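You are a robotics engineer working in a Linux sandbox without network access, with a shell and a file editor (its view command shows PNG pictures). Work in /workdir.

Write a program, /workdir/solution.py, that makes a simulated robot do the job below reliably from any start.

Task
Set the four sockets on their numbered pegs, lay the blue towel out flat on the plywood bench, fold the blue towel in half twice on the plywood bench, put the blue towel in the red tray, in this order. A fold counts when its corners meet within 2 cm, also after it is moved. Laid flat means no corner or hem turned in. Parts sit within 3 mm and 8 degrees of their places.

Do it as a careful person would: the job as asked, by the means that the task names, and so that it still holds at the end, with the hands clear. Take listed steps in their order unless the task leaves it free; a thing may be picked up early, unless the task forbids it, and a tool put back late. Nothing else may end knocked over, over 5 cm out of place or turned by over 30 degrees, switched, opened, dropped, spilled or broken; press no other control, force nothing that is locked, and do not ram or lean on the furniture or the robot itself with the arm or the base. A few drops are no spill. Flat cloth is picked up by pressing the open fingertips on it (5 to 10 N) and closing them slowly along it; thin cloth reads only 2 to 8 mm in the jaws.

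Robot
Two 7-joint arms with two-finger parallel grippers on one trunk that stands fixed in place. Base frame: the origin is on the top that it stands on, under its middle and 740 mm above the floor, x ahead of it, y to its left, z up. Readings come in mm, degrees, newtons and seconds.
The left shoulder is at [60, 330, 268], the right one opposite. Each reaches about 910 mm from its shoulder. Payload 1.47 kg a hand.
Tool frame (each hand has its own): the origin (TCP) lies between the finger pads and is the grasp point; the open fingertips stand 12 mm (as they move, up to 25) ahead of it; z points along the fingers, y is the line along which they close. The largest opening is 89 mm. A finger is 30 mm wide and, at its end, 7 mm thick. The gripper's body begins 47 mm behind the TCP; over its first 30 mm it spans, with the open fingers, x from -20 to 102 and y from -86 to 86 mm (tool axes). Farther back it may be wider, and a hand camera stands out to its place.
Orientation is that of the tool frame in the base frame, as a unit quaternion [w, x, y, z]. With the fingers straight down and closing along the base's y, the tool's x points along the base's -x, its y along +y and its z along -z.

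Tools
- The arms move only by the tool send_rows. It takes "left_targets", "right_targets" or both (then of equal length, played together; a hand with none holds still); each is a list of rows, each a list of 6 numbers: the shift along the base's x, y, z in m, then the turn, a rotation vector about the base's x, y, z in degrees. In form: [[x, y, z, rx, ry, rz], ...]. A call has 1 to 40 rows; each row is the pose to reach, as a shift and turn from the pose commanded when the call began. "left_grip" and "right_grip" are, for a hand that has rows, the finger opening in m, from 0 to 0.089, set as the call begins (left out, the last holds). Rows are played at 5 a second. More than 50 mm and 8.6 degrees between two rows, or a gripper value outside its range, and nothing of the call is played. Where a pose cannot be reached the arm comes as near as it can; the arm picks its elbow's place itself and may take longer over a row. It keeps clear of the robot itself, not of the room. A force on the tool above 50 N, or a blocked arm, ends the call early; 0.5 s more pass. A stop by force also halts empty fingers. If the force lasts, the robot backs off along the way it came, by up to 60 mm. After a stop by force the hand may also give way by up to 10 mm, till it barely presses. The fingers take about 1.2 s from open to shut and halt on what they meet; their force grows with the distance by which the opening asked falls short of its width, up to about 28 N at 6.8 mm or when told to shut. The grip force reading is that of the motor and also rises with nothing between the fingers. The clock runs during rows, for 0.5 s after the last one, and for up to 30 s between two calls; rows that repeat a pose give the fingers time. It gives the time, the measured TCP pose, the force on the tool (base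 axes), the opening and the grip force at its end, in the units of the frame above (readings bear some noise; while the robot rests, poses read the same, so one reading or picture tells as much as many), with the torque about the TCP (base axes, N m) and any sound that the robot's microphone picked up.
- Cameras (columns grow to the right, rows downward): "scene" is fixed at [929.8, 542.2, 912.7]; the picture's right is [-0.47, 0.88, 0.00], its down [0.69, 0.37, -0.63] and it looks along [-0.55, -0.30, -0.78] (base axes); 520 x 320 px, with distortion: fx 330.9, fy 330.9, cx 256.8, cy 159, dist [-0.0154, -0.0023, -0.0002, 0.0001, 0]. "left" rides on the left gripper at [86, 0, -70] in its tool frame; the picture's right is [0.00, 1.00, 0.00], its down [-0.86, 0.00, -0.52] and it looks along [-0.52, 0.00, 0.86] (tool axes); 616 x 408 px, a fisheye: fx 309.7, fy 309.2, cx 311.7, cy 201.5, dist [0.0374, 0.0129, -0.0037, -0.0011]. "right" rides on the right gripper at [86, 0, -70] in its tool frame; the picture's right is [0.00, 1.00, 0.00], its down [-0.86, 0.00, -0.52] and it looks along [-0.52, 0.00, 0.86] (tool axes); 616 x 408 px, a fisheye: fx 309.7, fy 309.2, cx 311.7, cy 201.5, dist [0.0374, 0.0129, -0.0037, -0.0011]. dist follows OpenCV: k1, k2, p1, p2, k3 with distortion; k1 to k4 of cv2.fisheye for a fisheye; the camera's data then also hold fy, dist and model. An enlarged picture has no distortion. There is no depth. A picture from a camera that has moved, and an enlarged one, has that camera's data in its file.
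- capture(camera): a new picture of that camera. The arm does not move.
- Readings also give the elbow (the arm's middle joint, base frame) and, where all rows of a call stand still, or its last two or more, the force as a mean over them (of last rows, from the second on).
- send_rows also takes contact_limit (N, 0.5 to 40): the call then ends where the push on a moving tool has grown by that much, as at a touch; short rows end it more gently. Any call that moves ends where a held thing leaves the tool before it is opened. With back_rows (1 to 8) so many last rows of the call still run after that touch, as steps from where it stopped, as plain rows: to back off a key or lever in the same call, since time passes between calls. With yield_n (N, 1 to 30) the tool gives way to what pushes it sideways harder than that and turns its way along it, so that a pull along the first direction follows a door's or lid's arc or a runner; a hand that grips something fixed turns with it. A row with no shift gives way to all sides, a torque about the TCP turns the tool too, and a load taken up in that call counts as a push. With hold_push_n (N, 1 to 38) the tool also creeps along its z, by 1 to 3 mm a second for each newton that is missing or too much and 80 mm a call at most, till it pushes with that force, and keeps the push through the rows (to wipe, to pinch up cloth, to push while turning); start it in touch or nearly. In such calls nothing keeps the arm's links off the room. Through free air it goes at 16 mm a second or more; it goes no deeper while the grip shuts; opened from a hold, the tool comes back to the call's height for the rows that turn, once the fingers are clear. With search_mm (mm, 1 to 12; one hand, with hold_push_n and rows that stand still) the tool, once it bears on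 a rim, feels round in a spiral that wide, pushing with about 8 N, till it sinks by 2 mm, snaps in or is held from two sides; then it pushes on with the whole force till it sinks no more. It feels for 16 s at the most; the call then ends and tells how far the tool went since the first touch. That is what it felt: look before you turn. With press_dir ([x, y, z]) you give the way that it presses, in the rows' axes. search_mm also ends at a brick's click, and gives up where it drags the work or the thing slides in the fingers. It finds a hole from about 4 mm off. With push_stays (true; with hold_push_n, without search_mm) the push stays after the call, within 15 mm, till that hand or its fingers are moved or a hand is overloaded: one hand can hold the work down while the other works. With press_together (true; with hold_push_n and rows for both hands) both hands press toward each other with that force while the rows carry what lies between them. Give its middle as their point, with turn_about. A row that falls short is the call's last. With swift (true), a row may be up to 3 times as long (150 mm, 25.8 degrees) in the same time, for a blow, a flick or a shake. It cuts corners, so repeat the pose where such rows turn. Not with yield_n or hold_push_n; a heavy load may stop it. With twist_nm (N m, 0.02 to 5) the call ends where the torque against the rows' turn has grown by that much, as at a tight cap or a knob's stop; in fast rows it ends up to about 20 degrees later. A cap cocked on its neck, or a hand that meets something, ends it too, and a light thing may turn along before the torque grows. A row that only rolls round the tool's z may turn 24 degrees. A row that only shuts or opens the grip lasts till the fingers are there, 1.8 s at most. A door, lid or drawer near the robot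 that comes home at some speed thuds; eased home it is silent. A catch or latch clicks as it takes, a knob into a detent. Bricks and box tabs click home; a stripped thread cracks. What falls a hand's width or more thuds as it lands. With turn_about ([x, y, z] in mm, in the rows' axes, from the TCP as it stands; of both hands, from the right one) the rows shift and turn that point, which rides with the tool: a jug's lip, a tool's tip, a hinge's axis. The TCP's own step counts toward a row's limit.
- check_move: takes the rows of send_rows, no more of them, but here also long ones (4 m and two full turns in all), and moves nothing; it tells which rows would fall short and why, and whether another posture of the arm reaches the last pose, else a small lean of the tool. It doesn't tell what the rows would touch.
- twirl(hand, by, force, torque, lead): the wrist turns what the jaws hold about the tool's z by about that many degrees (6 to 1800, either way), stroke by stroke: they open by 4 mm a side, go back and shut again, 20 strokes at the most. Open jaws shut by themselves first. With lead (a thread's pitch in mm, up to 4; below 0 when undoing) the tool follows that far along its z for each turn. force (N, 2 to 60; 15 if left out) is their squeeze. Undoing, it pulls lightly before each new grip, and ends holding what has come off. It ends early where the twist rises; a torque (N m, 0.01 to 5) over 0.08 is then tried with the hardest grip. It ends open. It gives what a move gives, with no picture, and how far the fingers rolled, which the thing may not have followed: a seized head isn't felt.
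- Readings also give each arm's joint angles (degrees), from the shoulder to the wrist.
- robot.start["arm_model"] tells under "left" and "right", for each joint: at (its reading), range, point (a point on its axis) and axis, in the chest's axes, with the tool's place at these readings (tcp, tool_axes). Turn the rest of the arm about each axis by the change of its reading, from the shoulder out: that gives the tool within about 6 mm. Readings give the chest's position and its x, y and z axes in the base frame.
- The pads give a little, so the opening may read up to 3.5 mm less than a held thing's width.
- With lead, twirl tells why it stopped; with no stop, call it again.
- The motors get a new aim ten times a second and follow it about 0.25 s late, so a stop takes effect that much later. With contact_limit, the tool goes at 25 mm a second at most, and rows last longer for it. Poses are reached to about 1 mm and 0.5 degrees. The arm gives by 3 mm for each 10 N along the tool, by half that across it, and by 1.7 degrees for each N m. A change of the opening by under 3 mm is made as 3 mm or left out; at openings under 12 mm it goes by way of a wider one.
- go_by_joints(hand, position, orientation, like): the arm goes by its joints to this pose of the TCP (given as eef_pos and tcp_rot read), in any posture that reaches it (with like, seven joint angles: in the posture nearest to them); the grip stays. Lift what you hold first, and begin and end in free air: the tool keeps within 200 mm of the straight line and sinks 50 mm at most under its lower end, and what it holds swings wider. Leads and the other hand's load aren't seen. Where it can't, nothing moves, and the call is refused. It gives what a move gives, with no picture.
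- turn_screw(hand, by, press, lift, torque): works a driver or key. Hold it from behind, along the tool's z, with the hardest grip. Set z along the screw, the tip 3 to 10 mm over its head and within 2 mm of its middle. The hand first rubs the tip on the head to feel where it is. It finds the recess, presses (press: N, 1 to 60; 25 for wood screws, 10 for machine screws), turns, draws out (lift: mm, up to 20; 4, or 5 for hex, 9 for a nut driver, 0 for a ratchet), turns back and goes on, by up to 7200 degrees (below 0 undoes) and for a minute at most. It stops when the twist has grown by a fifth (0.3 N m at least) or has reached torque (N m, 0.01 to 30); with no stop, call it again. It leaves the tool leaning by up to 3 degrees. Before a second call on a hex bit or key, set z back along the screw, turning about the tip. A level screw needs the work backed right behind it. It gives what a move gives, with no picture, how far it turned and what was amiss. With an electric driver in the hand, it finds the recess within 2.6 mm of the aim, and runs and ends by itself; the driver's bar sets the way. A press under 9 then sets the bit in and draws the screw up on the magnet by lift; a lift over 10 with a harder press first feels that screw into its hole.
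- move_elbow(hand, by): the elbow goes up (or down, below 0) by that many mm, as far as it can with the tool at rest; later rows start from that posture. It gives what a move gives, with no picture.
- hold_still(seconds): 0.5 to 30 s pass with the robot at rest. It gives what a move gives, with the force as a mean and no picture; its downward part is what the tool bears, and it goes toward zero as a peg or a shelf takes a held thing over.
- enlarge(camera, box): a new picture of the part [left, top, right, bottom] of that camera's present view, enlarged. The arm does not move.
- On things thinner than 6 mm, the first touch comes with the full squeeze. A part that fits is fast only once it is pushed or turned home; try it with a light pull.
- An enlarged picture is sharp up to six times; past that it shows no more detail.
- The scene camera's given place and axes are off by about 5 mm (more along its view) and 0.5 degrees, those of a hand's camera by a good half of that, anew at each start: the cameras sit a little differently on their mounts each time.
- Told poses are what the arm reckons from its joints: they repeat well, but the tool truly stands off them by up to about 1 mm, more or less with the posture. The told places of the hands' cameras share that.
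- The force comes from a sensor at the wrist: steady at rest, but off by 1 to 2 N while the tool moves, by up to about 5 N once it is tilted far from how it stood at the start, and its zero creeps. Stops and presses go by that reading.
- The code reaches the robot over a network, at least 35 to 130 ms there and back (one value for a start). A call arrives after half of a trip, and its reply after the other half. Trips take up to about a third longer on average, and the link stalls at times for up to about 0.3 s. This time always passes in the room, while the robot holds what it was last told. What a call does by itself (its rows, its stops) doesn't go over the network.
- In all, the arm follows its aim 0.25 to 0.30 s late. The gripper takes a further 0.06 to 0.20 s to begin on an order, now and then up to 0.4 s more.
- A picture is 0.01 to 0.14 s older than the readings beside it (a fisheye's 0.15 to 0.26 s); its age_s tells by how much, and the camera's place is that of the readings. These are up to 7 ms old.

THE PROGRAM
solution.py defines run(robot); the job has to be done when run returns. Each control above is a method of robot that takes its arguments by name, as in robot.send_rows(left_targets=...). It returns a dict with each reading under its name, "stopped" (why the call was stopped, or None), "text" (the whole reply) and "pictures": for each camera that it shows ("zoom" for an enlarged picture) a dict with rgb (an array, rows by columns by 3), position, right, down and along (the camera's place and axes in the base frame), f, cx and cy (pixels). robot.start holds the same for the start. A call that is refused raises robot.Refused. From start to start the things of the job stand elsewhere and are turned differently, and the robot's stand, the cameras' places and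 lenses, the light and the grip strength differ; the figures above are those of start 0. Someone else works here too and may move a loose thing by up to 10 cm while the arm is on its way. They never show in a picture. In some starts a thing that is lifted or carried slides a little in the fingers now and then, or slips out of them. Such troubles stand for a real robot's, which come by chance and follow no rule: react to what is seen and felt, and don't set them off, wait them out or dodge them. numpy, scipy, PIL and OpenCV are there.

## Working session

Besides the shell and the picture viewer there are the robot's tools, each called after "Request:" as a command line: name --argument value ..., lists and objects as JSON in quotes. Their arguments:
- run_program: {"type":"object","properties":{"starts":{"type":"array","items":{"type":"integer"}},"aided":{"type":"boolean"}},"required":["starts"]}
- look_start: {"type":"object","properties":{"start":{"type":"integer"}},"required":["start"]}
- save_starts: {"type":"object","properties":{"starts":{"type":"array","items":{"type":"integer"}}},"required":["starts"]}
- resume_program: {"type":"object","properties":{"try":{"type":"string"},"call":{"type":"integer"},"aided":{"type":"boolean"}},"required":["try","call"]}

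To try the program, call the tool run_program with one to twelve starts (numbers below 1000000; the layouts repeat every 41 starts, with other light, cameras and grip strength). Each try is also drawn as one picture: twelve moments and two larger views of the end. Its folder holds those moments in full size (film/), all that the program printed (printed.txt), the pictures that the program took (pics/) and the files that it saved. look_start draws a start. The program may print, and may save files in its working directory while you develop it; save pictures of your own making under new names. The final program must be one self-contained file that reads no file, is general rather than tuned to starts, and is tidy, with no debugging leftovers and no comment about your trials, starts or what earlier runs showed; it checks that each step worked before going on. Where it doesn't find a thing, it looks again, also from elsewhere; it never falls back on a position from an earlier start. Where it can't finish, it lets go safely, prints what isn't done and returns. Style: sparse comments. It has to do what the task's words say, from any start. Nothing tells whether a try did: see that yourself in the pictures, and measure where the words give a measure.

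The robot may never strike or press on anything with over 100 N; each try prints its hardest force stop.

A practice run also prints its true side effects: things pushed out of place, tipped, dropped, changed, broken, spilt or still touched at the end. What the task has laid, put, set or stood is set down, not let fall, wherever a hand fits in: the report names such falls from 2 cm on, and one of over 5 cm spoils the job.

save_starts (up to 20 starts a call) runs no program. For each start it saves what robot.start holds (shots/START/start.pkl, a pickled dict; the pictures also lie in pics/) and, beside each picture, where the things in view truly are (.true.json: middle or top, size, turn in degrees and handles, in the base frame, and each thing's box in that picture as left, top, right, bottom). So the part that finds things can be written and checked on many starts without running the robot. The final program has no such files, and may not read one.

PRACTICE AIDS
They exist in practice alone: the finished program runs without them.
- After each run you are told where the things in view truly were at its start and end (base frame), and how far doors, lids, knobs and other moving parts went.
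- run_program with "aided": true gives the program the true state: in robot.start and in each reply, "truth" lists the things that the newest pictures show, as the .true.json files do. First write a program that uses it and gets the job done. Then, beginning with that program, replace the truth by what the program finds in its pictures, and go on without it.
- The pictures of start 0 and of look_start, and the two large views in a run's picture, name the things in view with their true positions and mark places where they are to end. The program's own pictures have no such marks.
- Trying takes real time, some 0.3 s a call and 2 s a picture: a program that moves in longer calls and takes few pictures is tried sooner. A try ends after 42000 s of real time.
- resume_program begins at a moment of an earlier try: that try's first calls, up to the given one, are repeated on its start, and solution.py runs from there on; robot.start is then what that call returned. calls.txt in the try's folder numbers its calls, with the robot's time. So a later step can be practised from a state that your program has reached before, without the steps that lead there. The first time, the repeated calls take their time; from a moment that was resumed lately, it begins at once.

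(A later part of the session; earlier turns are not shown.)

```bash
cd /workdir && cat src/folder.py
```

```text
SIZES_FOLDED = ((LONG, SHORT), (SHORT, LONG / 2), (LONG / 2, SHORT / 2))


class TowelFolder:
    def __init__(self, worker):
        self.worker, self.arms, self.eyes, self.bench = worker, worker.arms, worker.eyes, worker.bench
        self.hands = ClothHands(worker)
        self.creases = []
        self.spreads = 0

    def do_all(self):
        self.begin()
        hand = None
        for _ in range(40):
            try:
                if hand:
                    self.gather(hand)
                if self.advance(self.look()):
                    return
                hand = None
            except Trouble:
                hand = None if hand else self.hands.keep_one()
                if not hand:
                    self.hands.let_go()
        raise Trouble("the towel is not " + ("laid out and folded", "folded twice", "in the tray")[len(self.creases)])

    def advance(self, sheet):
        """Checks how the towel lies and takes the next step; a spoilt fold is undone. Tells whether all is done."""
        while self.creases and sheet.misfit(*SIZES_FOLDED[len(self.creases)]) > 16:
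            self.creases.pop()
        if len(self.creases) == 2:
            if self.tray.gap(sheet.line).max() < 0:
                return True
            self.stow(sheet)
        elif self.creases or sheet.flat():
            self.fold(sheet)
        elif self.spreads < 4 and self.long_hems(sheet):
            self.spread(sheet)
        else:
            self.gather(*self.hands.take(self.first_holds(sheet)))
        return False

    def begin(self):
        bench, pictures = self.bench, self.worker.survey(VIEWS)
        bench.draw(pictures)
        if not bench.tray.any():
            raise Trouble("the tray was not found")
        self.tray = Tray(pictures, bench.grid.xy(np.argwhere(bench.tray).mean(0)[::-1]))
        self.hands.map_room(self.tray)
        cells = np.argwhere(bench.cloth)[:, ::-1]
        self.near = bench.grid.xy(cells.mean(0)) if len(cells) else self.hands.centre
        self.axis = toward(90)
        self.eyes.learn_scene()

    def overhead(self, xy, z):
        arms, options = self.arms, []
        for hand, yaw, pitch in itertools.product(HANDS, range(-180, 180, 15), (16, 30, 44)):
            back = 63 + (pitch - 16) * (z + 70) / 55
            p = pitched(xy - back * toward(yaw), z, arms.easy_yaw(hand, xy, yaw), pitch)
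            cost = arms.strain(hand, p) + 6 * (toward(yaw) @ self.axis) ** 2 + dist(arms.aim[hand][:2], xy) / 400
            if cost < math.inf:
                options.append((cost + (pitch - 16) / 3, hand, p))
        for afresh in (False, True):
            for _, hand, p in sorted(options, key=lambda o: o[0])[:10]:
                self.worker.park(other(hand))
                if afresh or arms.astray(hand):
                    self.worker.park(hand)
                way = [arms.here(hand, z=max(arms.aim[hand][2], TRAVEL)), p]
                if arms.possible({hand: way}):
                    arms.move(hand, *way, grip=OPEN)
                    return self.eyes.look(hand)
        raise Trouble("there is no view of the towel")

    def look(self):
        pictures, xy = [], self.near
        for _ in range(4):
            pictures.append(self.overhead(xy, 400 - 70 * len(self.creases)))
            sheet = Sheet(self.bench, pictures, self.near)
            self.near, self.axis = sheet.middle, sheet.axis
            if not len(sheet.hidden):
                break
            xy = (sheet.middle + sheet.hidden[len(sheet.hidden) // 2]) / 2
        return sheet

    def lay(self, shape, drag, sides, onward, last=7):
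        end, angle, n = self.hands.lay(shape, drag, sides, onward, last)
        self.near, self.axis = end - np.mean([t for _, t in shape]) * n, toward(angle)
        return n

    def first_holds(self, sheet):
        """Well inside the outline, since a pinch at a tucked edge would crease it for good."""
        hands, reach = self.hands, np.linalg.norm(sheet.line - sheet.middle, axis=1).max()
        places = [(tip.xy + 70 * tip.inward, heading(tip.inward), (reach - dist(tip.xy, sheet.middle)) / 8) for tip in sheet.tips]
        places += [(xy, heading(sheet.axis), 12) for xy in sheet.middle + np.outer([-50, 0, 50], sheet.axis)]
        for (xy, inward, cost), turn in itertools.product(places, (90, 45, -45, 0)):
            if self.bench.lookup(self.bench.top, xy + Grid((0, 0), 25, 25).points()[..., :2]).all():
                cost += max(0, 35 - sheet.depth(xy)) / 2 + abs(90 - abs(turn)) / 45
                yield from hands.singles(HANDS, Spot.anywhere(xy, inward + turn, inward), cost)

    def gather(self, hand):
        """From one hold by way of two opposite corners to a long hem."""
        hands = self.hands
        self.creases, self.spreads = [], 0
        for _ in range(5):
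            hands.take_end(hand)
            if all(spot.corner for spot in hands.holding.values()) and hands.hoist(290, 510, untwist=True) > 392:
                break
            hands.put_down(hand)
            hand = other(hand)
        else:
            raise Trouble("no two corners were found")

        def onward(place):
            return sum(hands.awkward_pair(place(s * 215, 0), place(-s * 75, 205)) for s in (1, -1)) / 2

        half = hands.line()[2] / 2
        self.take_peak(self.lay([(half + 25, -15), (120, 250), (-120, 250), (-half - 25, -15)], 50, (1, -1), onward))

    def take_peak(self, n):
        """The towel lies doubled along the held diagonal. One hand goes on to the far end of the other's long hem."""
        hands, (middle, angle, _) = self.hands, self.hands.line()
        peaks = {hand: middle + 90 * self.worker.side(hand) * toward(angle) - 200 * n for hand in HANDS}
        scene = self.eyes.look("scene")
        cover = clothy(scene).astype(np.float32) - woody(scene)
        hand = min(HANDS, key=lambda h: hands.awkward(h, peaks[h]) / 20 - scene.sample(Grid(peaks[h], 30, 6).points(), cover).mean())
        kept = tips_of(self.arms.aim[other(hand)])[:2]
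        hands.release([hand])
        sheet, tips = hands.peek(hand, peaks[hand] - 25 * n, angle)
        hems = [hem for hem in sheet.hems(tips) if 345 < dist(hem.tip.xy, kept) < 460 and hem.along @ unit(kept - hem.tip.xy) > 0.85]
        hem = min(hems, key=lambda hem: hem.tip.xy @ n, default=None)
        if hem is None or (middle - hem.tip.xy) @ n < 120:
            hands.release([other(hand)])
            return
        hands.take(hands.singles([hand], Spot.on_corner(sheet, hem.tip, DEEP)))
        self.lay_open(hem, False)

    def long_hems(self, sheet):
        """Cost, hem and two holds for each long hem with a sound corner. A hold keeps well off a doubled corner."""
        hems, options = sheet.hems(sheet.tips, 13), []
        for hem in hems if sheet.area > 0.5 * LONG * SHORT else ():
            twin = next((h for h in hems if h.along @ hem.along < -0.95 and dist(h.tip.xy, hem.place(LONG - 5, 0)) < 30), None)
            if twin:
                cost = (hem.tip.flaw + twin.tip.flaw + abs(dist(hem.tip.xy, twin.tip.xy) - LONG)) / 3
                options.append((cost, hem, Spot.on_corner(sheet, hem.tip), Spot.on_corner(sheet, twin.tip)))
            elif hem.tip.flaw < 10 and 330 < hem.free < 475:
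                far = Spot.on_hem(sheet, hem, min(LONG - 100, hem.free - 50))
                options.append((hem.tip.flaw / 3 + 15 + (LONG - hem.free) / 40, hem, Spot.on_corner(sheet, hem.tip), far))
        return options

    def spread(self, sheet):
        """Lays the towel out from near the two ends of a long hem."""
        hands, ways = self.hands, self.long_hems(sheet)
        self.spreads += 1
        grips = hands.take((cost + more / 2, grips) for cost, _, *spots in ways for more, grips in hands.pairings(*spots))
        hem, far = next((hem, far) for _, hem, _, far in ways if any(far is spot for _, spot in grips.values()))
        self.lay_open(hem, far.corner)

    def lay_open(self, hem, neatly):
        """The held hem leads, so that it is not turned over."""
        hands = self.hands
        side = -np.sign(across(toward(hands.line()[1])) @ hem.inside)
        hands.hoist(310, 440)

        def onward(place):
            return hands.awkward_pair(place(0, -25), place(0, 250)) + hands.awkward_pair(place(190, 235), place(-190, 235)) / 4

        n = self.lay([(225, -35), (225, 262), (-225, 262), (-225, -35)], 70, [side], onward, 26 if neatly else 7)
        hands.unpinch(n) if neatly else hands.release(HANDS)

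    def side_spot(self, sheet, ends, inward, inset, closing, opening=PINCH, share=0.5):
        """Inside the side between these corners."""
        def update(seen):
            a, b = (seen.tip_near(xy, 16).xy for xy in tips)
            return seen.nearest(a + share * (b - a)) + inset * inward

        tips = [sheet.tip_near(xy, 30).xy for xy in ends]
        return Spot(update(sheet), heading(inward) + closing, heading(inward), update, opening)

    def fold(self, sheet):
        """Lifts the towel by the line across its middle and lays the two halves down together."""
        hands, sides = self.hands, sheet.corners().reshape(2, 2, 2)
        length, width = SIZES_FOLDED[len(self.creases)]
        d = unit((sides[1] - sides[0]).mean(0))
        spots = []
        for ends, inward in zip(sides, (d, -d)):
            closed = self.creases and self.creases[0] @ inward < 0
            spots.append(self.side_spot(sheet, ends, inward, 11 if closed else 19, 90))
            spots[-1].layers = 1 + len(self.creases)
        grips = hands.take(hands.pairings(*spots))
        hang, half = length / 2 - 12, width / 2
        hands.hoist(hang + 35, width - 20)

        def onward(place):
            if self.creases:
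                return np.minimum(*(hands.awkward(self.tray_hand(), place(s * half, hang / 2)) for s in (1, -1)))
            return hands.awkward_pair(place(0, 5), place(0, 200)) + hands.awkward(self.tray_hand(), place(0, 20)) / 2

        n = self.lay([(half, -10), (half, hang), (-half, hang), (-half, -10)], 40, (1, -1), onward, 8 + 4 * len(self.creases))
        leftward = grips["left"][1].xy - grips["right"][1].xy
        self.creases = [np.sign(crease @ leftward) * self.axis for crease in self.creases] + [n]
        hands.release(HANDS)

    def find_tray(self):
        tray = Tray([self.overhead(self.tray.middle, 380)], self.tray.middle)
        if tray.sure and max(dist(tray.middle, self.tray.middle), 2 * abs(wrap(tray.yaw - self.tray.yaw, 180))) > 10:
            self.tray = tray
            self.hands.map_room(tray)

    def tray_hand(self):
        return min(HANDS, key=lambda hand: self.hands.awkward(hand, self.tray.middle))

    def stow(self, sheet):
        """Takes the packet by one end and draws it down into the tray."""
        self.find_tray()
        arms, hands, hand = self.arms, self.hands, self.tray_hand()
        corners = sheet.corners()
        ends = corners[np.argsort(corners @ self.creases[0])[2:]]
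        inward = unit(corners.mean(0) - ends.mean(0))
        spot, hang = self.side_spot(sheet, ends, inward, BITE - SCOOP / 2, 0, SCOOP), LONG / 2 - BITE + 8

        def ways(p):
            """Cost, direction and way points of laying it along the tray, the held end leading."""
            options = []
            for n in (toward(self.tray.yaw), -toward(self.tray.yaw)):
                yaw = arms.easy_yaw(hand, self.tray.middle, p[3] + heading(n) - heading(-inward))
                down = [hands.aloft(hand, self.tray.middle + (60 - back) * n, z + 6, yaw) for back, z in hands.descent(hang, 40)]
                options.append((max(hands.toil(hand, q, 30) for q in down + [shifted(down[-1], 44 * n)]), n, down))
            return sorted(options, key=lambda o: o[0])

        hands.take((cost + ways(p)[0][0], {hand: (p, spot)}) for cost, p in hands.pinches(hand, spot))
        p = arms.aim[hand]
        for cost, n, down in ways(p):
            over = [raised(shifted(p, 30 * inward), 100), raised(shifted(p, 120 * inward), hang + 65), raised(down[0], 40)]
            if cost < math.inf and arms.possible({hand: over + down}):
                arms.move(hand, *over, speed=130)
                arms.wait(1)
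                hands.check_hold()
                arms.move(hand, *down, speed=100)
                hands.smooth_out(hand, n)
                self.near, self.axis, self.creases[0] = self.tray.middle, n, n
                return
        raise Trouble("the tray is out of reach")
```

```bash
cd /workdir && cat src/cloth.py src/arms.py
```

```text
LONG, SHORT = 450.0, 292.0
TRAY = np.array([310.0, 240.0])


class Tip:
    """A corner of an outline, from the stretch of outline round it."""

    def __init__(self, line, index):
        self.xy = line[index]
        self.ways = [line.take(index + sense * np.arange(240), 0, mode="wrap") for sense in (1, -1)]
        arms = [way[4:31] for way in self.ways]
        self.sides = [unit(arm[-8:].mean(0) - arm[:8].mean(0)) for arm in arms]
        self.inward = unit(self.sides[0] + self.sides[1])
        self.angle = (heading(self.sides[1]) - heading(self.sides[0])) % 360
        self.flaw = abs(self.angle - 90) / 4 + max(
            np.abs((arm - self.xy) @ across(side)).max() for arm, side in zip(arms, self.sides))


class Hem:
    """One side of a square corner, as far as it is seen to run straight."""

    def __init__(self, tip, side):
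        self.tip, self.way = tip, tip.ways[side]
        k = 25
        while k < 228 and unit(self.way[k + 10] - self.way[k]) @ unit(self.way[k] - tip.xy) > 0.87:
            k += 1
        self.along, self.free = unit(self.way[k] - tip.xy), dist(self.way[k + 3], tip.xy)
        self.inside = across(self.along) * (1 - 2 * side)

    def place(self, along, inside):
        return self.tip.xy + along * self.along + inside * self.inside

    def spot(self, along):
        """Just inside the hem, this far from the corner."""
        return self.way[np.argmin(abs((self.way[:int(self.free / 2) + 8] - self.tip.xy) @ self.along - along))] + 16 * self.inside


class Sheet:
    """The towel's outline as seen from above, counter-clockwise in steps of 2 mm."""

    def __init__(self, bench, pictures, near, z=2.0, half=480, step=2.0):
        grid = Grid(near, half, step)
        points = grid.points(z)
        blue, best = np.zeros(grid.shape, np.float32), np.zeros(grid.shape)
        for picture in pictures:
            cloth = clothy(picture)
            clear = (cloth | woody(picture) | dyed(picture, 0)).astype(np.uint8)
            clear = cv2.morphologyEx(clear, cv2.MORPH_CLOSE, np.ones((7, 7)))
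            clear[:235 if picture.model == "fisheye" else None] = 1
            weight = (picture.sample(points, clear.astype(np.float32)) > 0.99) / np.linalg.norm(points - picture.pos, axis=2)
            blue = np.where(weight > best, picture.sample(points, cloth.astype(np.float32)), blue)
            best = np.maximum(best, weight)
        mask = (blue > 0.5) & ~bench.lookup(bench.wall, points)
        mask = cv2.morphologyEx(mask.astype(np.uint8), cv2.MORPH_CLOSE, np.ones((3, 3)))
        contours = cv2.findContours(mask, cv2.RETR_EXTERNAL, cv2.CHAIN_APPROX_NONE)[0]
        contours = [c for c in contours if cv2.contourArea(c) * step ** 2 > 1200 and bench.lookup(bench.top, grid.xy(c)).any()]
        if not contours:
            raise Trouble("the towel is not in sight")
        contour = max(contours, key=cv2.contourArea)[::-1, 0]
        hidden = cv2.dilate((best == 0).astype(np.uint8), np.ones((5, 5)), borderValue=1)[contour[:, 1], contour[:, 0]]
        self.hidden = grid.xy(contour[hidden > 0])
        line = ndimage.gaussian_filter1d(grid.xy(contour), 1.0, axis=0, mode="wrap")
        line = np.r_[line, line[:1]]
        run = np.r_[0, np.cumsum(np.linalg.norm(np.diff(line, axis=0), axis=1))]
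        self.line = np.column_stack([np.interp(np.arange(0, run[-1], 2), run, v) for v in line.T])
        self.polygon = self.line.astype(np.float32)
        self.area = cv2.contourArea(self.polygon)
        box = cv2.boxPoints(cv2.minAreaRect(self.polygon)).astype(float)
        self.box = box if dist(box[0], box[1]) > dist(box[1], box[2]) else np.roll(box, 1, 0)
        self.middle, self.axis = box.mean(0), unit(self.box[1] - self.box[0])

        a, b = (np.roll(self.line, k, 0) - self.line for k in (-14, 14))
        angles = (np.arctan2(b[:, 1], b[:, 0]) - np.arctan2(a[:, 1], a[:, 0])) % (2 * math.pi)
        sharp = (angles == ndimage.minimum_filter1d(angles, 21, mode="wrap")) & (angles < 2.45)
        self.tips = [Tip(self.line, i) for i in np.flatnonzero(sharp)]

    def depth(self, xy):
        """How far inside the outline a point lies."""
        return cv2.pointPolygonTest(self.polygon, (float(xy[0]), float(xy[1])), True)

    def nearest(self, xy):
        return self.line[np.argmin(np.linalg.norm(self.line - xy, axis=1))]

    def tip_near(self, xy, within):
        tip = min(self.tips, key=lambda t: dist(t.xy, xy), default=None)
        if tip is None or dist(tip.xy, xy) > within:
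            raise Trouble("the towel does not lie as expected")
        return tip

    def slide(self, seen, xy):
        """By how much the outline round xy lies elsewhere in a later view."""
        points, tree = self.line[np.linalg.norm(self.line - xy, axis=1) < 70], spatial.cKDTree(seen.line)
        shift = np.zeros(2)
        for _ in range(40):
            gaps, nearest = tree.query(points + shift)
            shift += np.average(seen.line[nearest] - points - shift, 0, 1 / (8 + gaps))
        if np.median(gaps) > 4 or np.linalg.norm(shift) > 30:
            raise Trouble("the towel does not lie as expected")
        return shift

    def hems(self, tips, flaw=10):
        hems = [Hem(tip, side) for tip in tips if tip.flaw < flaw for side in (0, 1)]
        return [hem for hem in hems if hem.free > 56]

    def corners(self):
        """The points of the outline that reach farthest into the corners of its box."""
        ways = [unit(unit(c - self.box[i - 1]) + unit(c - self.box[i - 3])) for i, c in enumerate(self.box)]
        return np.array([self.line[np.argmax(self.line @ way)] for way in ways])

    def frame(self, length, width):
        """The corners of the rectangle of this size that fits best, minding stray corners little."""
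        seen, weights = self.corners() @ [1, 1j], np.ones(4)
        ideal = (np.array([-1, 1, 1, -1]) * length + 1j * np.array([-1, -1, 1, 1]) * width) / 2
        for _ in range(20):
            shape = ideal - np.average(ideal, weights=weights)
            turn = (weights * seen * shape.conj()).sum()
            fit = np.average(seen, weights=weights) + shape * turn / abs(turn)
            weights = 1 / (abs(fit - seen) + 4)
        return np.column_stack([fit.real, fit.imag])

    def misfit(self, length, width):
        """By how much the outline departs from a rectangle of this size."""
        frame = self.frame(length, width)
        local = (self.line - frame.mean(0)) @ np.array([unit(frame[1] - frame[0]), unit(frame[3] - frame[0])]).T
        rim = (abs(local) - [length / 2, width / 2]).max(1)
        return float(max(np.linalg.norm(frame - self.corners(), axis=1).max(), abs(rim).max()))

    def flat(self):
        """Whether it has the towel's full size, with no corner cut off."""
        return self.misfit(LONG, SHORT) < 12 and self.area > 0.955 * LONG * SHORT


class Tray:
    """The rectangle that best parts red from plywood."""

    def __init__(self, pictures, near):
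        grid = Grid(near, 360, 3)
        red = sum(p.sample(grid.points(24), dyed(p, 0).astype(np.float32) - woody(p)) for p in pictures)
        offsets = Grid((0, 0), 225, 3).points()[..., :2]
        best = -math.inf
        for yaw in range(0, 180, 2):
            self.middle, self.yaw = np.zeros(2), yaw
            gap = self.gap(offsets)
            score = cv2.filter2D(red, -1, -np.sign(gap) * np.where(abs(gap) < 20, 1, 0.2 * (gap < 0)))
            if score.max() > best:
                best, found = score.max(), (grid.xy(np.unravel_index(score.argmax(), score.shape)[::-1]), yaw)
        self.middle, self.yaw = found
        self.sure = best > 1500

    def gap(self, xy):
        """How far outside the rim these points lie."""
        e = toward(self.yaw)
        return (abs((xy - self.middle) @ np.array([e, across(e)]).T) - TRAY / 2).max(-1)
def fingertip(opening):
    return 25 - 13 * (opening / OPEN) ** 2.6


def hand_points(opening):
    """The hand's outside, in tool axes."""
    steps = ((0, 0), (7, 0), (7, 9), (13, 19), (13, 32), (23, 42), (38, 58))
    fingers = [(x, side * (opening / 2 + out), fingertip(opening) - back)
               for x in np.linspace(-15, 15, 5) for out, back in steps for side in (1, -1)]
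    blocks = (((-20, 20), (-45, -15, 15, 45), (-47,)), ((-38, 38), (-45, -15, 15, 45), (-70, -100, -150, -210)),
              ((-72,), (-25, 0, 25), (-85, -105, -125)), ((55, 75, 102), (-18, 0, 18), (-52, -85)))
    return np.array(fingers + [p for block in blocks for p in itertools.product(*block)], float)


def hand_gap(a, b):
    if dist(a[:3], b[:3]) > 480:
        return math.inf
    return spatial.distance.cdist(*(p[:3] + tool_rot(p).apply(hand_points(40)) for p in (a, b))).min()


class Arms:
    """Both arms in absolute terms. Yaw is not wrapped, so that it follows the last joint."""

    def __init__(self, robot):
        self.robot = robot
        self.now = {}
        self.aim = {}
        self.moving = False
        self.note(robot.start)
        model = robot.start["arm_model"]
        self.shoulder = {h: np.array(model[h]["point"][0]) + robot.start["chest position"] for h in HANDS}
        for hand in HANDS:
            sign = -np.sign(model[hand]["axis"][0][2])
            self.aim[hand] = pose(self.pos(hand), 0, self.azimuth(hand, self.pos(hand)) + sign * self.joints(hand)[6])
            self.settle(hand)

    def note(self, reply):
        self.now.update({k: v for k, v in reply.items() if k != "pictures"})
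        return reply

    def pos(self, hand):
        return np.array(self.now[hand + "_eef_pos"], float)

    def rot(self, hand):
        w, x, y, z = self.now[hand + "_tcp_rot"]
        return Rotation.from_quat([x, y, z, w])

    def force(self, hand):
        return np.array(self.now[hand + "_wrist_force"], float)

    def width(self, hand):
        return float(self.now[hand + "_grip_width"])

    def joints(self, hand):
        return np.array(self.now[hand + "_joint angles"], float)

    def outward(self, hand, xy):
        return unit(np.asarray(xy[:2]) - self.shoulder[hand][:2])

    def azimuth(self, hand, xy):
        return heading(self.outward(hand, xy))

    def radius(self, hand, xy):
        return dist(xy[:2], self.shoulder[hand][:2])

    def wrist(self, hand, p):
        """Where the wrist comes to stand, from the shoulder."""
        return p[:3] + swing(p[4:]).apply(at(-76 * self.outward(hand, p), 247)) - self.shoulder[hand]

    def stretch(self, hand, p):
        wrist = self.wrist(hand, p)
        if wrist[2] < 0 and math.hypot(*wrist[:2]) < 300:
            wrist[2] = 0
        return float(np.linalg.norm(wrist))

    def strain(self, hand, p):
        """How awkward a pose is for the arm."""
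        twist, stretch = abs(p[3] - self.azimuth(hand, p)), self.stretch(hand, p)
        apart = min(self.radius(other(hand), p[:3] + swing(p[4:]).apply(UP * back)) for back in (80, 247))
        if twist > 155 or not 130 < stretch < 665 or apart < 228 or abs(heading(self.wrist(hand, p))) > 135:
            return math.inf
        return ((twist / 100) ** 2 + (max(0, 190 - stretch) / 25) ** 2 + (max(0, stretch - 570) / 40) ** 2
                + (max(0, 280 - apart) / 30) ** 2 + math.hypot(*p[4:]) / 30)

    def reaching(self, hand, xy, z, yaw=None):
        """Fingers as nearly down as the arm's length allows."""
        yaw = self.aim[hand][3] if yaw is None else yaw
        out = self.outward(hand, xy)
        sense = 1 if self.stretch(hand, pose(xy, z, yaw)) > 400 else -1
        for lean in range(0, 64, 3):
            p = pose(xy, z, yaw, sense * lean * out)
            if 190 < self.stretch(hand, p) < 620:
                break
        return p

    def settle(self, hand):
        """Take the measured pose as the commanded one."""
        self.aim[hand] = pose_of(self.pos(hand), self.rot(hand), self.aim[hand][3])

    def easy_yaw(self, hand, xy, yaw, period=360.0):
        """The equivalent of yaw that keeps the last joint nearest its middle."""
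        middle = self.azimuth(hand, xy)
        return middle + wrap(yaw - middle, period)

    def here(self, hand, xy=None, z=None, yaw=None, lean=None):
        now = self.aim[hand]
        return pose(now if xy is None else xy, now[2] if z is None else z,
                    now[3] if yaw is None else yaw, now[4:] if lean is None else lean)

    def rows(self, hand, poses):
        start = self.aim[hand]
        back = tool_rot(start).inv()
        return [[float(v) for v in np.r_[(p[:3] - start[:3]) / 1000, (tool_rot(p) * back).as_rotvec(degrees=True)]]
                for p in poses]

    def send(self, tracks, grips=None, **options):
        """One call; tracks maps a hand to its poses, row by row. Tells whether it was cut short."""
        for hand, poses in tracks.items():
            options[hand + "_targets"] = self.rows(hand, poses)
        for hand, opening in (grips or {}).items():
            options[hand + "_grip"] = float(np.clip(opening, 0, OPEN)) / 1000
        reply = self.note(self.robot.send_rows(**options))
        self.moving = True
        halt = reply["stopped"] or next((key for key in reply if "out of reach" in key), None)
        for hand, poses in tracks.items():
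            self.aim[hand] = np.array(poses[-1], float)
            if halt or "hold_push_n" in options:
                self.settle(hand)
        return halt

    def tracks(self, ways, speed):
        """Rows through the way points of each hand, leg by leg in step."""
        here = {h: self.aim[h] for h in ways}
        tracks = {h: [] for h in ways}
        for leg in range(len(next(iter(ways.values())))):
            count = 0
            for h in ways:
                step = ways[h][leg] - here[h]
                sinking = step[2] < 0 and ways[h][leg][2] < 130
                count = max(count, math.ceil(np.linalg.norm(step[:3]) / min(speed / 5, 48) - 0.01),
                            math.ceil(-step[2] / 18 - 0.01) * sinking,
                            math.ceil((abs(step[3]) + np.linalg.norm(step[4:])) / 8.4 - 0.01))
            for h in ways:
                tracks[h] += list(np.linspace(here[h], ways[h][leg], count + 1)[1:])
                here[h] = ways[h][leg]
        return {h: t or [ways[h][-1]] for h, t in tracks.items()}

    def way(self, hand, goal, z, start=None):
        """Up to height z, round the arm's own foot, and down."""
        start = self.aim[hand] if start is None else start
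        a, b = raised(start, max(0, z - start[2])), raised(goal, max(0, z - goal[2]))
        points, first, last = [a], self.azimuth(hand, a), self.azimuth(hand, b)
        nearest = min(self.radius(hand, p) for p in np.linspace(a, b, 11))
        if nearest < 220 and abs(last - first) > 30:
            for share in np.linspace(0, 1, 2 + int(abs(last - first) / 30))[1:-1]:
                radius = max(230, (1 - share) * self.radius(hand, a) + share * self.radius(hand, b))
                xy = self.shoulder[hand][:2] + radius * toward(first + share * (last - first))
                points.append(np.r_[xy, (a + share * (b - a))[2:]])
        return points + [b, goal]

    def withdraw(self, hand, z):
        """Up to height z; where that is barred, back along the fingers or away from the robot."""
        for _ in range(4):
            p = self.aim[hand]
            if p[2] > z - 3 or not self.attempt({hand: [self.here(hand, z=z)]}):
                return
            p = self.aim[hand]
            for way in (swing(p[4:]).apply(UP), at(unit(p[:2]), 1), at(self.outward(hand, p), 1),
                        at(self.outward(other(hand), p), 0.3)):
                steps = [p + np.r_[d * way, 0, 0, 0] for d in (10, 20, 30)]
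                if self.possible({hand: steps}) and not self.attempt({hand: steps[-1:]}):
                    break

    def astray(self, hand):
        """Whether the upper arm has rolled so far that rows may soon lead nowhere."""
        return abs(self.joints(hand)[2]) > 65

    def unwind(self, hand, goal, like):
        self.withdraw(hand, 220)
        x, y, z, w = tool_rot(goal).as_quat()
        try:
            self.note(self.robot.go_by_joints(hand=hand, position=goal[:3].tolist(), orientation=[w, x, y, z], like=like))
        except self.robot.Refused:
            return
        self.aim[hand], self.moving = goal, True
        self.settle(hand)

    def clashes(self, tracks):
        """Whether these rows bring one hand against the other."""
        least = min(12, hand_gap(*self.aim.values()) - 2)
        return any(hand_gap(*row) < least for row in zip(*(tracks.get(h, itertools.repeat(self.aim[h])) for h in HANDS)))

    def possible(self, ways):
        if self.clashes(self.tracks(ways, 240)):
            return False
        here = {h: self.aim[h] for h in ways}
        tracks = {h: [] for h in ways}
        for leg in zip(*ways.values()):
            if all(np.allclose(p, here[h]) for h, p in zip(ways, leg)):
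                continue
            count = 1 + int(max(np.abs(p - here[h])[3:].sum() for h, p in zip(ways, leg)) / 60)
            for h, p in zip(ways, leg):
                tracks[h] += list(np.linspace(here[h], p, count + 1)[1:])
                here[h] = p
        if not any(tracks.values()):
            return True
        picks = np.unique(np.linspace(0, max(map(len, tracks.values())) - 1, 40).round().astype(int))
        try:
            reply = self.robot.check_move(**{h + "_targets": self.rows(h, np.array(t)[picks]) for h, t in tracks.items()})
        except self.robot.Refused:
            return False
        return not any("fall short" in key for key in reply)

    def attempt(self, ways, speed=240.0, grips=None, **options):
        tracks = self.tracks(ways, speed)
        if self.clashes(tracks):
            return "the hands would touch"
        while True:
            total = len(next(iter(tracks.values())))
            count = 1
            while count < min(40, total) and all(
                    np.abs(t[count][3:] - self.aim[h][3:]).sum() < 170 for h, t in tracks.items()):
                count += 1
            halt = self.send({h: t[:count] for h, t in tracks.items()}, grips, **options)
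            if halt or count == total:
                return halt
            tracks, grips = {h: t[count:] for h, t in tracks.items()}, None

    def follow(self, ways, **options):
        halt = self.attempt(ways, **options)
        if halt:
            raise Trouble("a move was cut short: " + halt)

    def move(self, hand, *way, grip=None, **options):
        self.follow({hand: list(way)}, grips=None if grip is None else {hand: grip}, **options)

    def grip(self, hands, opening, rows=1, **options):
        hands = [hands] if isinstance(hands, str) else hands
        return self.send({h: [self.aim[h]] * rows for h in hands}, {h: opening for h in hands}, **options)

    def wait(self, seconds):
        self.note(self.robot.hold_still(seconds=seconds))
        self.moving = False
```

```bash
cd /workdir && cat src/dbg.py src/dbg2.py exp/e30.py exp/full.py; cat sum.py lg.sh z.sh t.sh; ls runs/081_start21 runs/081_start21/*/ | head -120
```

```text
import pickle, time
np.set_printoptions(suppress=True, precision=1, linewidth=250)
_n = [0]
_log = open("log.txt", "a")
def log(*a):
    print(*a, file=_log, flush=True)
def keep(name, obj):
    _n[0] += 1
    if isinstance(obj, Picture):
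        obj = obj.data
    pickle.dump(obj, open(f"{_n[0]:03d}_{name}.pkl", "wb"))
def truth(A, word):
    return [t for t in A.now.get("truth", []) if word in t["name"]]
def brief(A, hand, tag=""):
    log(tag, hand[0], "t", A.now["t"], A.pos(hand), A.aim[hand][3:].round(), "F", A.force(hand), "w", A.width(hand), A.now[hand+"_grip_force"], "q", A.joints(hand).round().astype(int), "ez", A.now[hand+"_elbow"][2])
def towel_truth(A, tag=""):
    for t in truth(A, "towel"):
        log(tag, "towel", np.array(t["own_corners"]).astype(int).tolist(), t["lies_open"], t["top_z"])
def snap(A, centre=(380, 120, 50), half=330, name="s"):
    if not hasattr(A, "scene0"):
        A.scene0 = Picture(A.robot.start["pictures"]["scene"]) if "scene" in A.robot.start.get("pictures", {}) else Picture(A.robot.capture(camera="scene")["pictures"]["scene"])
    p = A.scene0
    uv = p.project(np.array(centre, float)); r = half * p.f[0] / dist(centre, p.pos)
    z = A.note(A.robot.enlarge(camera="scene", box=[int(k) for k in (max(0, uv[0]-r), max(0, uv[1]-r), min(p.w, uv[0]+r), min(p.h, uv[1]+r))]))
    towel_truth(A, name)
    return z
def corners(A):
    return np.array(truth(A, "towel")[0]["own_corners"])
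def bench_xy(A, u, v):
    b = [t for t in A.robot.start["truth"] if "bench" in t["name"]][0]
    e = toward(b["yaw"])
    return np.array(b["top"][:2]) + u*e + v*across(e)
_take = Eyes.take
def _keep_take(self, hand, box=None):
    P = _take(self, hand, box); A = self.arms
    if hand == "scene":
        keep("scene", dict(P.data, truth=A.now.get("truth"), hand=hand, t=A.now["t"], error=self.error.get(hand), wood=self.wood.get(hand))); return P
    keep(hand + ("_zoom" if box else ""), dict(P.data, truth=A.now.get("truth"), tcp=A.pos(hand), aim=A.aim[hand].copy(), hand=hand, width=A.width(hand), t=A.now["t"], error=self.error.get(hand), wood=self.wood.get(hand)))
    return P
Eyes.take = _keep_take
def _fmt(v):
    if isinstance(v, Socket): return f"S{v.k}({v.foot.round(1)} tilt {v.tilt:.1f} yaw {v.yaw():.1f})"
    if isinstance(v, Rail): return f"Rail({v.middle.round(1)} {v.yaw:.1f} {v.lift:.1f})"
    if isinstance(v, (Picture,)): return "P"
    if isinstance(v, np.ndarray): return str(v.round(1)) if v.size < 13 else "arr"
    if isinstance(v, (list, tuple)): return "(" + ", ".join(_fmt(x) for x in v[:8]) + ")"
    if isinstance(v, dict): return "{" + ", ".join(f"{k}: {_fmt(x)}" for k, x in v.items()) + "}"
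    if isinstance(v, float): return f"{v:.2f}"
    return str(v)[:110] if isinstance(v, (str, int, bool, np.generic, type(None))) else type(v).__name__
_A = []
def trace(cls, *names, args=True):
    for name in names:
        def wrap_(f, name=name):
            def g(*a, **k):
                t0 = time.process_time()
                r = f(*a, **k)
                log(f"[{_A[0].now['t'] if _A else 0} #{_n[0]} cpu{time.process_time()-t0:.1f}] {name}", _fmt(a[1:]) if args else "", "->", _fmt(r))
                return r
            return g
        f = cls.__dict__[name]
        setattr(cls, name, staticmethod(wrap_(f.__func__)) if isinstance(f, staticmethod) else wrap_(f))
_init = Arms.__init__
def _init2(self, robot):
    _A.append(self); _init(self, robot)
    self.robot = _Spy(robot)
_why = [""]
class _Spy:
    def __init__(self, robot): self._r = robot
    def __getattr__(self, k): return getattr(self._r, k)
    def check_move(self, **k):
        r = self._r.check_move(**k); t = r["text"]; _why[0] = t[t.find("(") + 1:][:70].replace("\n", " "); return r
Arms.__init__ = _init2
_send = Arms.send
def _send2(self, tracks, grips=None, **o):
    r = _send(self, tracks, grips, **o)
    if r or o or grips:
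        for h in tracks: brief(self, h, f"   {'HALT ' + r[:150] if r else ''} {grips or ''} {o or ''}")
    for h in tracks:
        if self.now[h + "_elbow"][2] < 330: log("LOW ELBOW", h, self.now[h + "_elbow"], self.joints(h))
    return r
Arms.send = _send2
_possible = Arms.possible
def _possible2(self, ways):
    r = _possible(self, ways)
    if not r: log("   impossible", {h: _fmt(w[-1]) for h, w in ways.items()}, _why[0])
    return r
Arms.possible = _possible2
trace(SocketSetter, "choose", "held", "look_from", "locate")
trace(Socket, "find"); trace(Rail, "refined", args=False)
def gaps(A, tag=""):
    if not truth(A, "towel"): return
    C = corners(A); log(tag, "T", C.astype(int).tolist(), truth(A, "towel")[0]["lies_open"], truth(A, "towel")[0]["top_z"], "01,23,03,12,02,13:", [round(dist(C[i], C[j])) for i, j in ((0, 1), (2, 3), (0, 3), (1, 2), (0, 2), (1, 3))])
_f0 = _fmt
def _fmt(v):
    if isinstance(v, Tip): return f"Tip({v.xy.round()} a{v.angle:.0f} f{v.flaw:.0f})"
    if isinstance(v, Sheet): return f"Sheet(area {v.area / 1314:.1f} box {dist(*v.box[:2]):.0f}x{dist(*v.box[1:3]):.0f} hid {len(v.hidden)} {' '.join(_fmt(t)[3:] for t in v.tips)})"
    if isinstance(v, Hem): return f"Hem({v.tip.xy.round()} {heading(v.along):.0f} free {v.free:.0f})"
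    if isinstance(v, Tray): return f"Tray({v.middle.round()} {v.yaw} {v.sure})"
    return _f0(v)
_look = TowelFolder.look
def _look2(self):
    s = _look(self); log(f"[{self.arms.now['t']} #{_n[0]}] LOOK", _fmt(s), "misfit", [round(s.misfit(*d)) for d in ((450, 292), (292, 225), (225, 146))]); gaps(self.arms); return s
TowelFolder.look = _look2
_tray = Tray.__init__
def _tray2(self, *a):
    _tray(self, *a); log("TRAY", _fmt(self), [(t["top"], t["yaw"]) for t in truth(_A[0], "tray") if "top" in t])
Tray.__init__ = _tray2
SNAP = [True]
def _snapper(cls, name, z=80):
    f = cls.__dict__[name]
    def g(self, *a, **k):
        r = f(self, *a, **k)
        if SNAP[0]: snap(self.arms, (*self.centre, z), 380)
        return r
    setattr(cls, name, g)
trace(ClothHands, "lay", "take", "hoist", "peek", args=False); trace(Arms, "unwind")
_pk = ClothHands.peek
def _pk2(self, *a):
    r = _pk(self, *a); gaps(self.arms, "   PEEK"); return r
ClothHands.peek = _pk2
import os
def start_towel(robot):
    W = Worker(robot); B = W.bench; F = TowelFolder(W)
    for h in HANDS: W.arms.withdraw(h, 120)
    W.arms.note(robot.capture(camera="scene"))
    b = [t for t in W.arms.now["truth"] if "bench" in t["name"]][0]; e = toward(b["yaw"])
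    cam = robot.capture(camera="scene")["pictures"]["scene"]["position"]
    name = "/workdir/tmp/state_%d_%d_%d.pkl" % tuple(cam)
    B.rail = Rail(np.array(b["top"][:2]) - 402 * e - 140 * across(e), b["yaw"] + 90)
    B.sockets = {k: Socket(k, at(B.rail.peg(k), 12)) for k in range(4)}
    if os.path.exists(name):
        bench, eyes, lens, tray = pickle.load(open(name, "rb"))
        B.__dict__.update(bench); W.eyes.error, W.eyes.wood = eyes; W.eyes.lens = {h: Picture(d) for h, d in lens.items()}
        F.tray = Tray.__new__(Tray); F.tray.__dict__.update(tray); F.hands.map_room(F.tray)
        C = corners(W.arms)[:, :2]; F.near, F.axis = C.mean(0), toward(90)
        return F
    F.begin()
    pickle.dump(({k: v for k, v in B.__dict__.items() if isinstance(v, np.ndarray)}, (W.eyes.error, W.eyes.wood), {h: p.data for h, p in W.eyes.lens.items()}, F.tray.__dict__), open(name, "wb"))
    return F
trace(ClothHands, "find_end", args=False)
def raw(A, hand, half=45, point=None):
    rot = A.rot(hand); q = rot.inv().apply((tips_of(A.aim[hand]) if point is None else point) - A.pos(hand)) - CAMERA_AT
    c = CAMERA_AXES @ q; r = math.hypot(*c[:2]); uv = c[:2] / r * math.atan2(r, c[2]) * 312 + [310, 202]; k = min(200, max(52, half * 310 / np.linalg.norm(q)))
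    uv = np.clip(uv, k, [616 - k, 408 - k])
    if A.moving: A.wait(0.5)
    A.note(A.robot.enlarge(camera=hand, box=[int(v) for v in (uv[0] - k, uv[1] - k, uv[0] + k, uv[1] + k)]))
def quick(robot):
    W = Worker(robot); H = ClothHands(W); return W.arms, H
def _step(cls, *names):
    for name in names:
        def w(f, name=name):
            def g(self, *a, **k):
                log(f"[{self.arms.now['t']} #{_n[0]}] STEP {name}")
                try:
                    return f(self, *a, **k)
                except Trouble as e:
                    log(f"[{self.arms.now['t']} #{_n[0]}] TROUBLE in {name}: {e}"); raise
            return g
        setattr(cls, name, w(cls.__dict__[name]))
_step(TowelFolder, "gather", "take_peak", "spread", "fold", "stow"); _step(ClothHands, "pat", "trail", "unpinch")
def _watch(cls, *names):
    for name in names:
        def w(f, name=name):
            def g(self, *a, **k):
                try:
                    return f(self, *a, **k)
                except Trouble as e:
                    log(f"[{self.arms.now['t']} #{_n[0]}] TROUBLE in {name}: {e}"); raise
            return g
        setattr(cls, name, w(cls.__dict__[name]))
_watch(TowelFolder, "look"); _watch(ClothHands, "take", "find_end"); _watch(SocketSetter, "step")
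_look3 = TowelFolder.look
def _look4(self):
    if self.arms.now["t"] > TMAX: raise SystemError("late")
    return _look3(self)
TowelFolder.look = _look4
TMAX = 9999
_ho = ClothHands.hoist
def _ho2(self, *a, **k):
    r = _ho(self, *a, **k); A = self.arms; snap(A, (*self.line()[0], a[0] / 2), 280); gaps(A, "   HANG"); return r
ClothHands.hoist = _ho2
TMAX = 740
def run(robot):
    W = Worker(robot)
    try:
        SocketSetter(W).set_all()
        log(f"[{W.arms.now['t']} #{_n[0]}] STEP sockets done")
        TowelFolder(W).do_all()
        log("STEP DONE")
    except (Trouble, SystemError) as e:
        log("TROUBLE end", e); print("TROUBLE", e)
    log("END", W.arms.now["t"])
import sys,re,glob
# sum.py run-prefix : one line per run of the steps and looks
for d in sorted(sum((glob.glob(f'runs/{a}*') for a in sys.argv[1:]),[])):
    out=[]; L=open(d+'/log.txt').read().split('\n')
    for i,l in enumerate(L):
        m=re.search(r'#(\d+)\] LOOK Sheet\(area ([\d.]+).*misfit \[(\d+), (\d+), (\d+)\]',l)
        if m:
            g=re.search(r'\]\] ([\d.]+) ([\d.]+) 01.*\[(.*)\]',L[i+1]); mis=min(map(int,m.groups()[2:]))
            gs=[int(x) for x in g.group(3).split(',')] if g else []
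            out.append(f"#{m.group(1)}:{float(m.group(2)):.0f}%"+(f"/m{mis}" if mis<30 else "")+(f"/g{[x for x in gs if x<70]}".replace(' ','') if mis<22 and any(x<70 for x in gs) else ""))
        elif 'STEP' in l:
            s=l.split('STEP ')[1]
            if not out or out[-1]!=s: out.append(s if 'sockets' not in s else 'S@'+l[1:].split('.')[0])
        elif 'TROUBLE' in l: out.append('!'+l.split('TROUBLE')[1].split(':',1)[-1].strip().replace('the towel','T')[:48]+'!')
        elif l.startswith('END'): out.append(l)
    print(d[5:], ' '.join(out)); print()
#!/bin/bash
# compact log of the newest (or given) run
cd /workdir; d=${1:-$(ls -d runs/* | tail -1)}
grep -v "^s towel" $d/log.txt | sed -E 's/HALT stopped in row [0-9]+ \((left|right) hand\): the force on the tool changed.*\{.contact_limit.: [0-9.]+\}/TOUCH/; s/ q \[.*//; s/, .press_dir.: \[0, 0, -1\]//; s/01,23,03,12,02,13://; s/ +/ /g' | grep -E "${G:-.}" | uniq | cut -c1-${W:-170} | tail -${TAIL:-40}
#!/bin/bash
# z.sh cols size : zooms of the newest run
cd /workdir; d=${3:-$(ls -d runs/* | tail -1)}; ./lg.sh $d; python3 tools.py tmp/m.png $1 $2 $(ls $d/pics/*zoom.png) ${LAST:+$(ls $d/pics/*.png | tail -1)}
#!/bin/bash
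cd /workdir; ./b.sh src/cloth.py src/towel.py src/folder.py src/dbg.py src/dbg2.py "$@"
runs/081_start21:
001_left.pkl
002_right.pkl
003_left.pkl
004_right.pkl
005_left.pkl
006_right.pkl
007_right_zoom.pkl
008_right_zoom.pkl
009_right_zoom.pkl
010_right_zoom.pkl
011_right_zoom.pkl
012_right_zoom.pkl
013_right_zoom.pkl
014_right_zoom.pkl
015_right_zoom.pkl
016_right_zoom.pkl
017_right_zoom.pkl
018_right_zoom.pkl
019_right.pkl
020_left.pkl
021_right.pkl
022_left.pkl
023_right.pkl
024_right_zoom.pkl
025_right_zoom.pkl
026_right_zoom.pkl
027_left.pkl
028_right.pkl
029_left.pkl
030_right.pkl
031_left.pkl
032_right.pkl
033_scene.pkl
034_left.pkl
035_left.pkl
036_right.pkl
037_right.pkl
038_right.pkl
039_right.pkl
040_left.pkl
041_left.pkl
042_left.pkl
043_left.pkl
044_left.pkl
045_left.pkl
046_right.pkl
047_right.pkl
048_left.pkl
049_left.pkl
050_left.pkl
051_left.pkl
052_right.pkl
053_right.pkl
054_left.pkl
055_right.pkl
056_right.pkl
057_right.pkl
058_right.pkl
059_right.pkl
060_left.pkl
061_left.pkl
062_left.pkl
063_left.pkl
064_left.pkl
065_left.pkl
066_right.pkl
067_right.pkl
068_right.pkl
069_right.pkl
070_left.pkl
071_left.pkl
072_scene.pkl
073_right.pkl
calls.txt
film
film.png
log.txt
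pics
printed.txt
solution.py

runs/081_start21/film/:
00_0s.png
01_36s.png
02_72s.png
03_111s.png
04_165s.png
05_231s.png
06_292s.png
07_413s.png
08_584s.png
09_723s.png
10_848s.png
11_910s.png

runs/081_start21/pics/:
000_left.json
000_left.png
000_right.json
000_right.png
000_scene.json
000_scene.png
003_left.json
003_left.png
004_right.json
004_right.png
008_left.json
008_left.png
009_right.json
009_right.png
013_left.json
013_left.png
014_right.json
014_right.png
020_zoom.json
020_zoom.png
026_zoom.json
026_zoom.png
035_zoom.json
```

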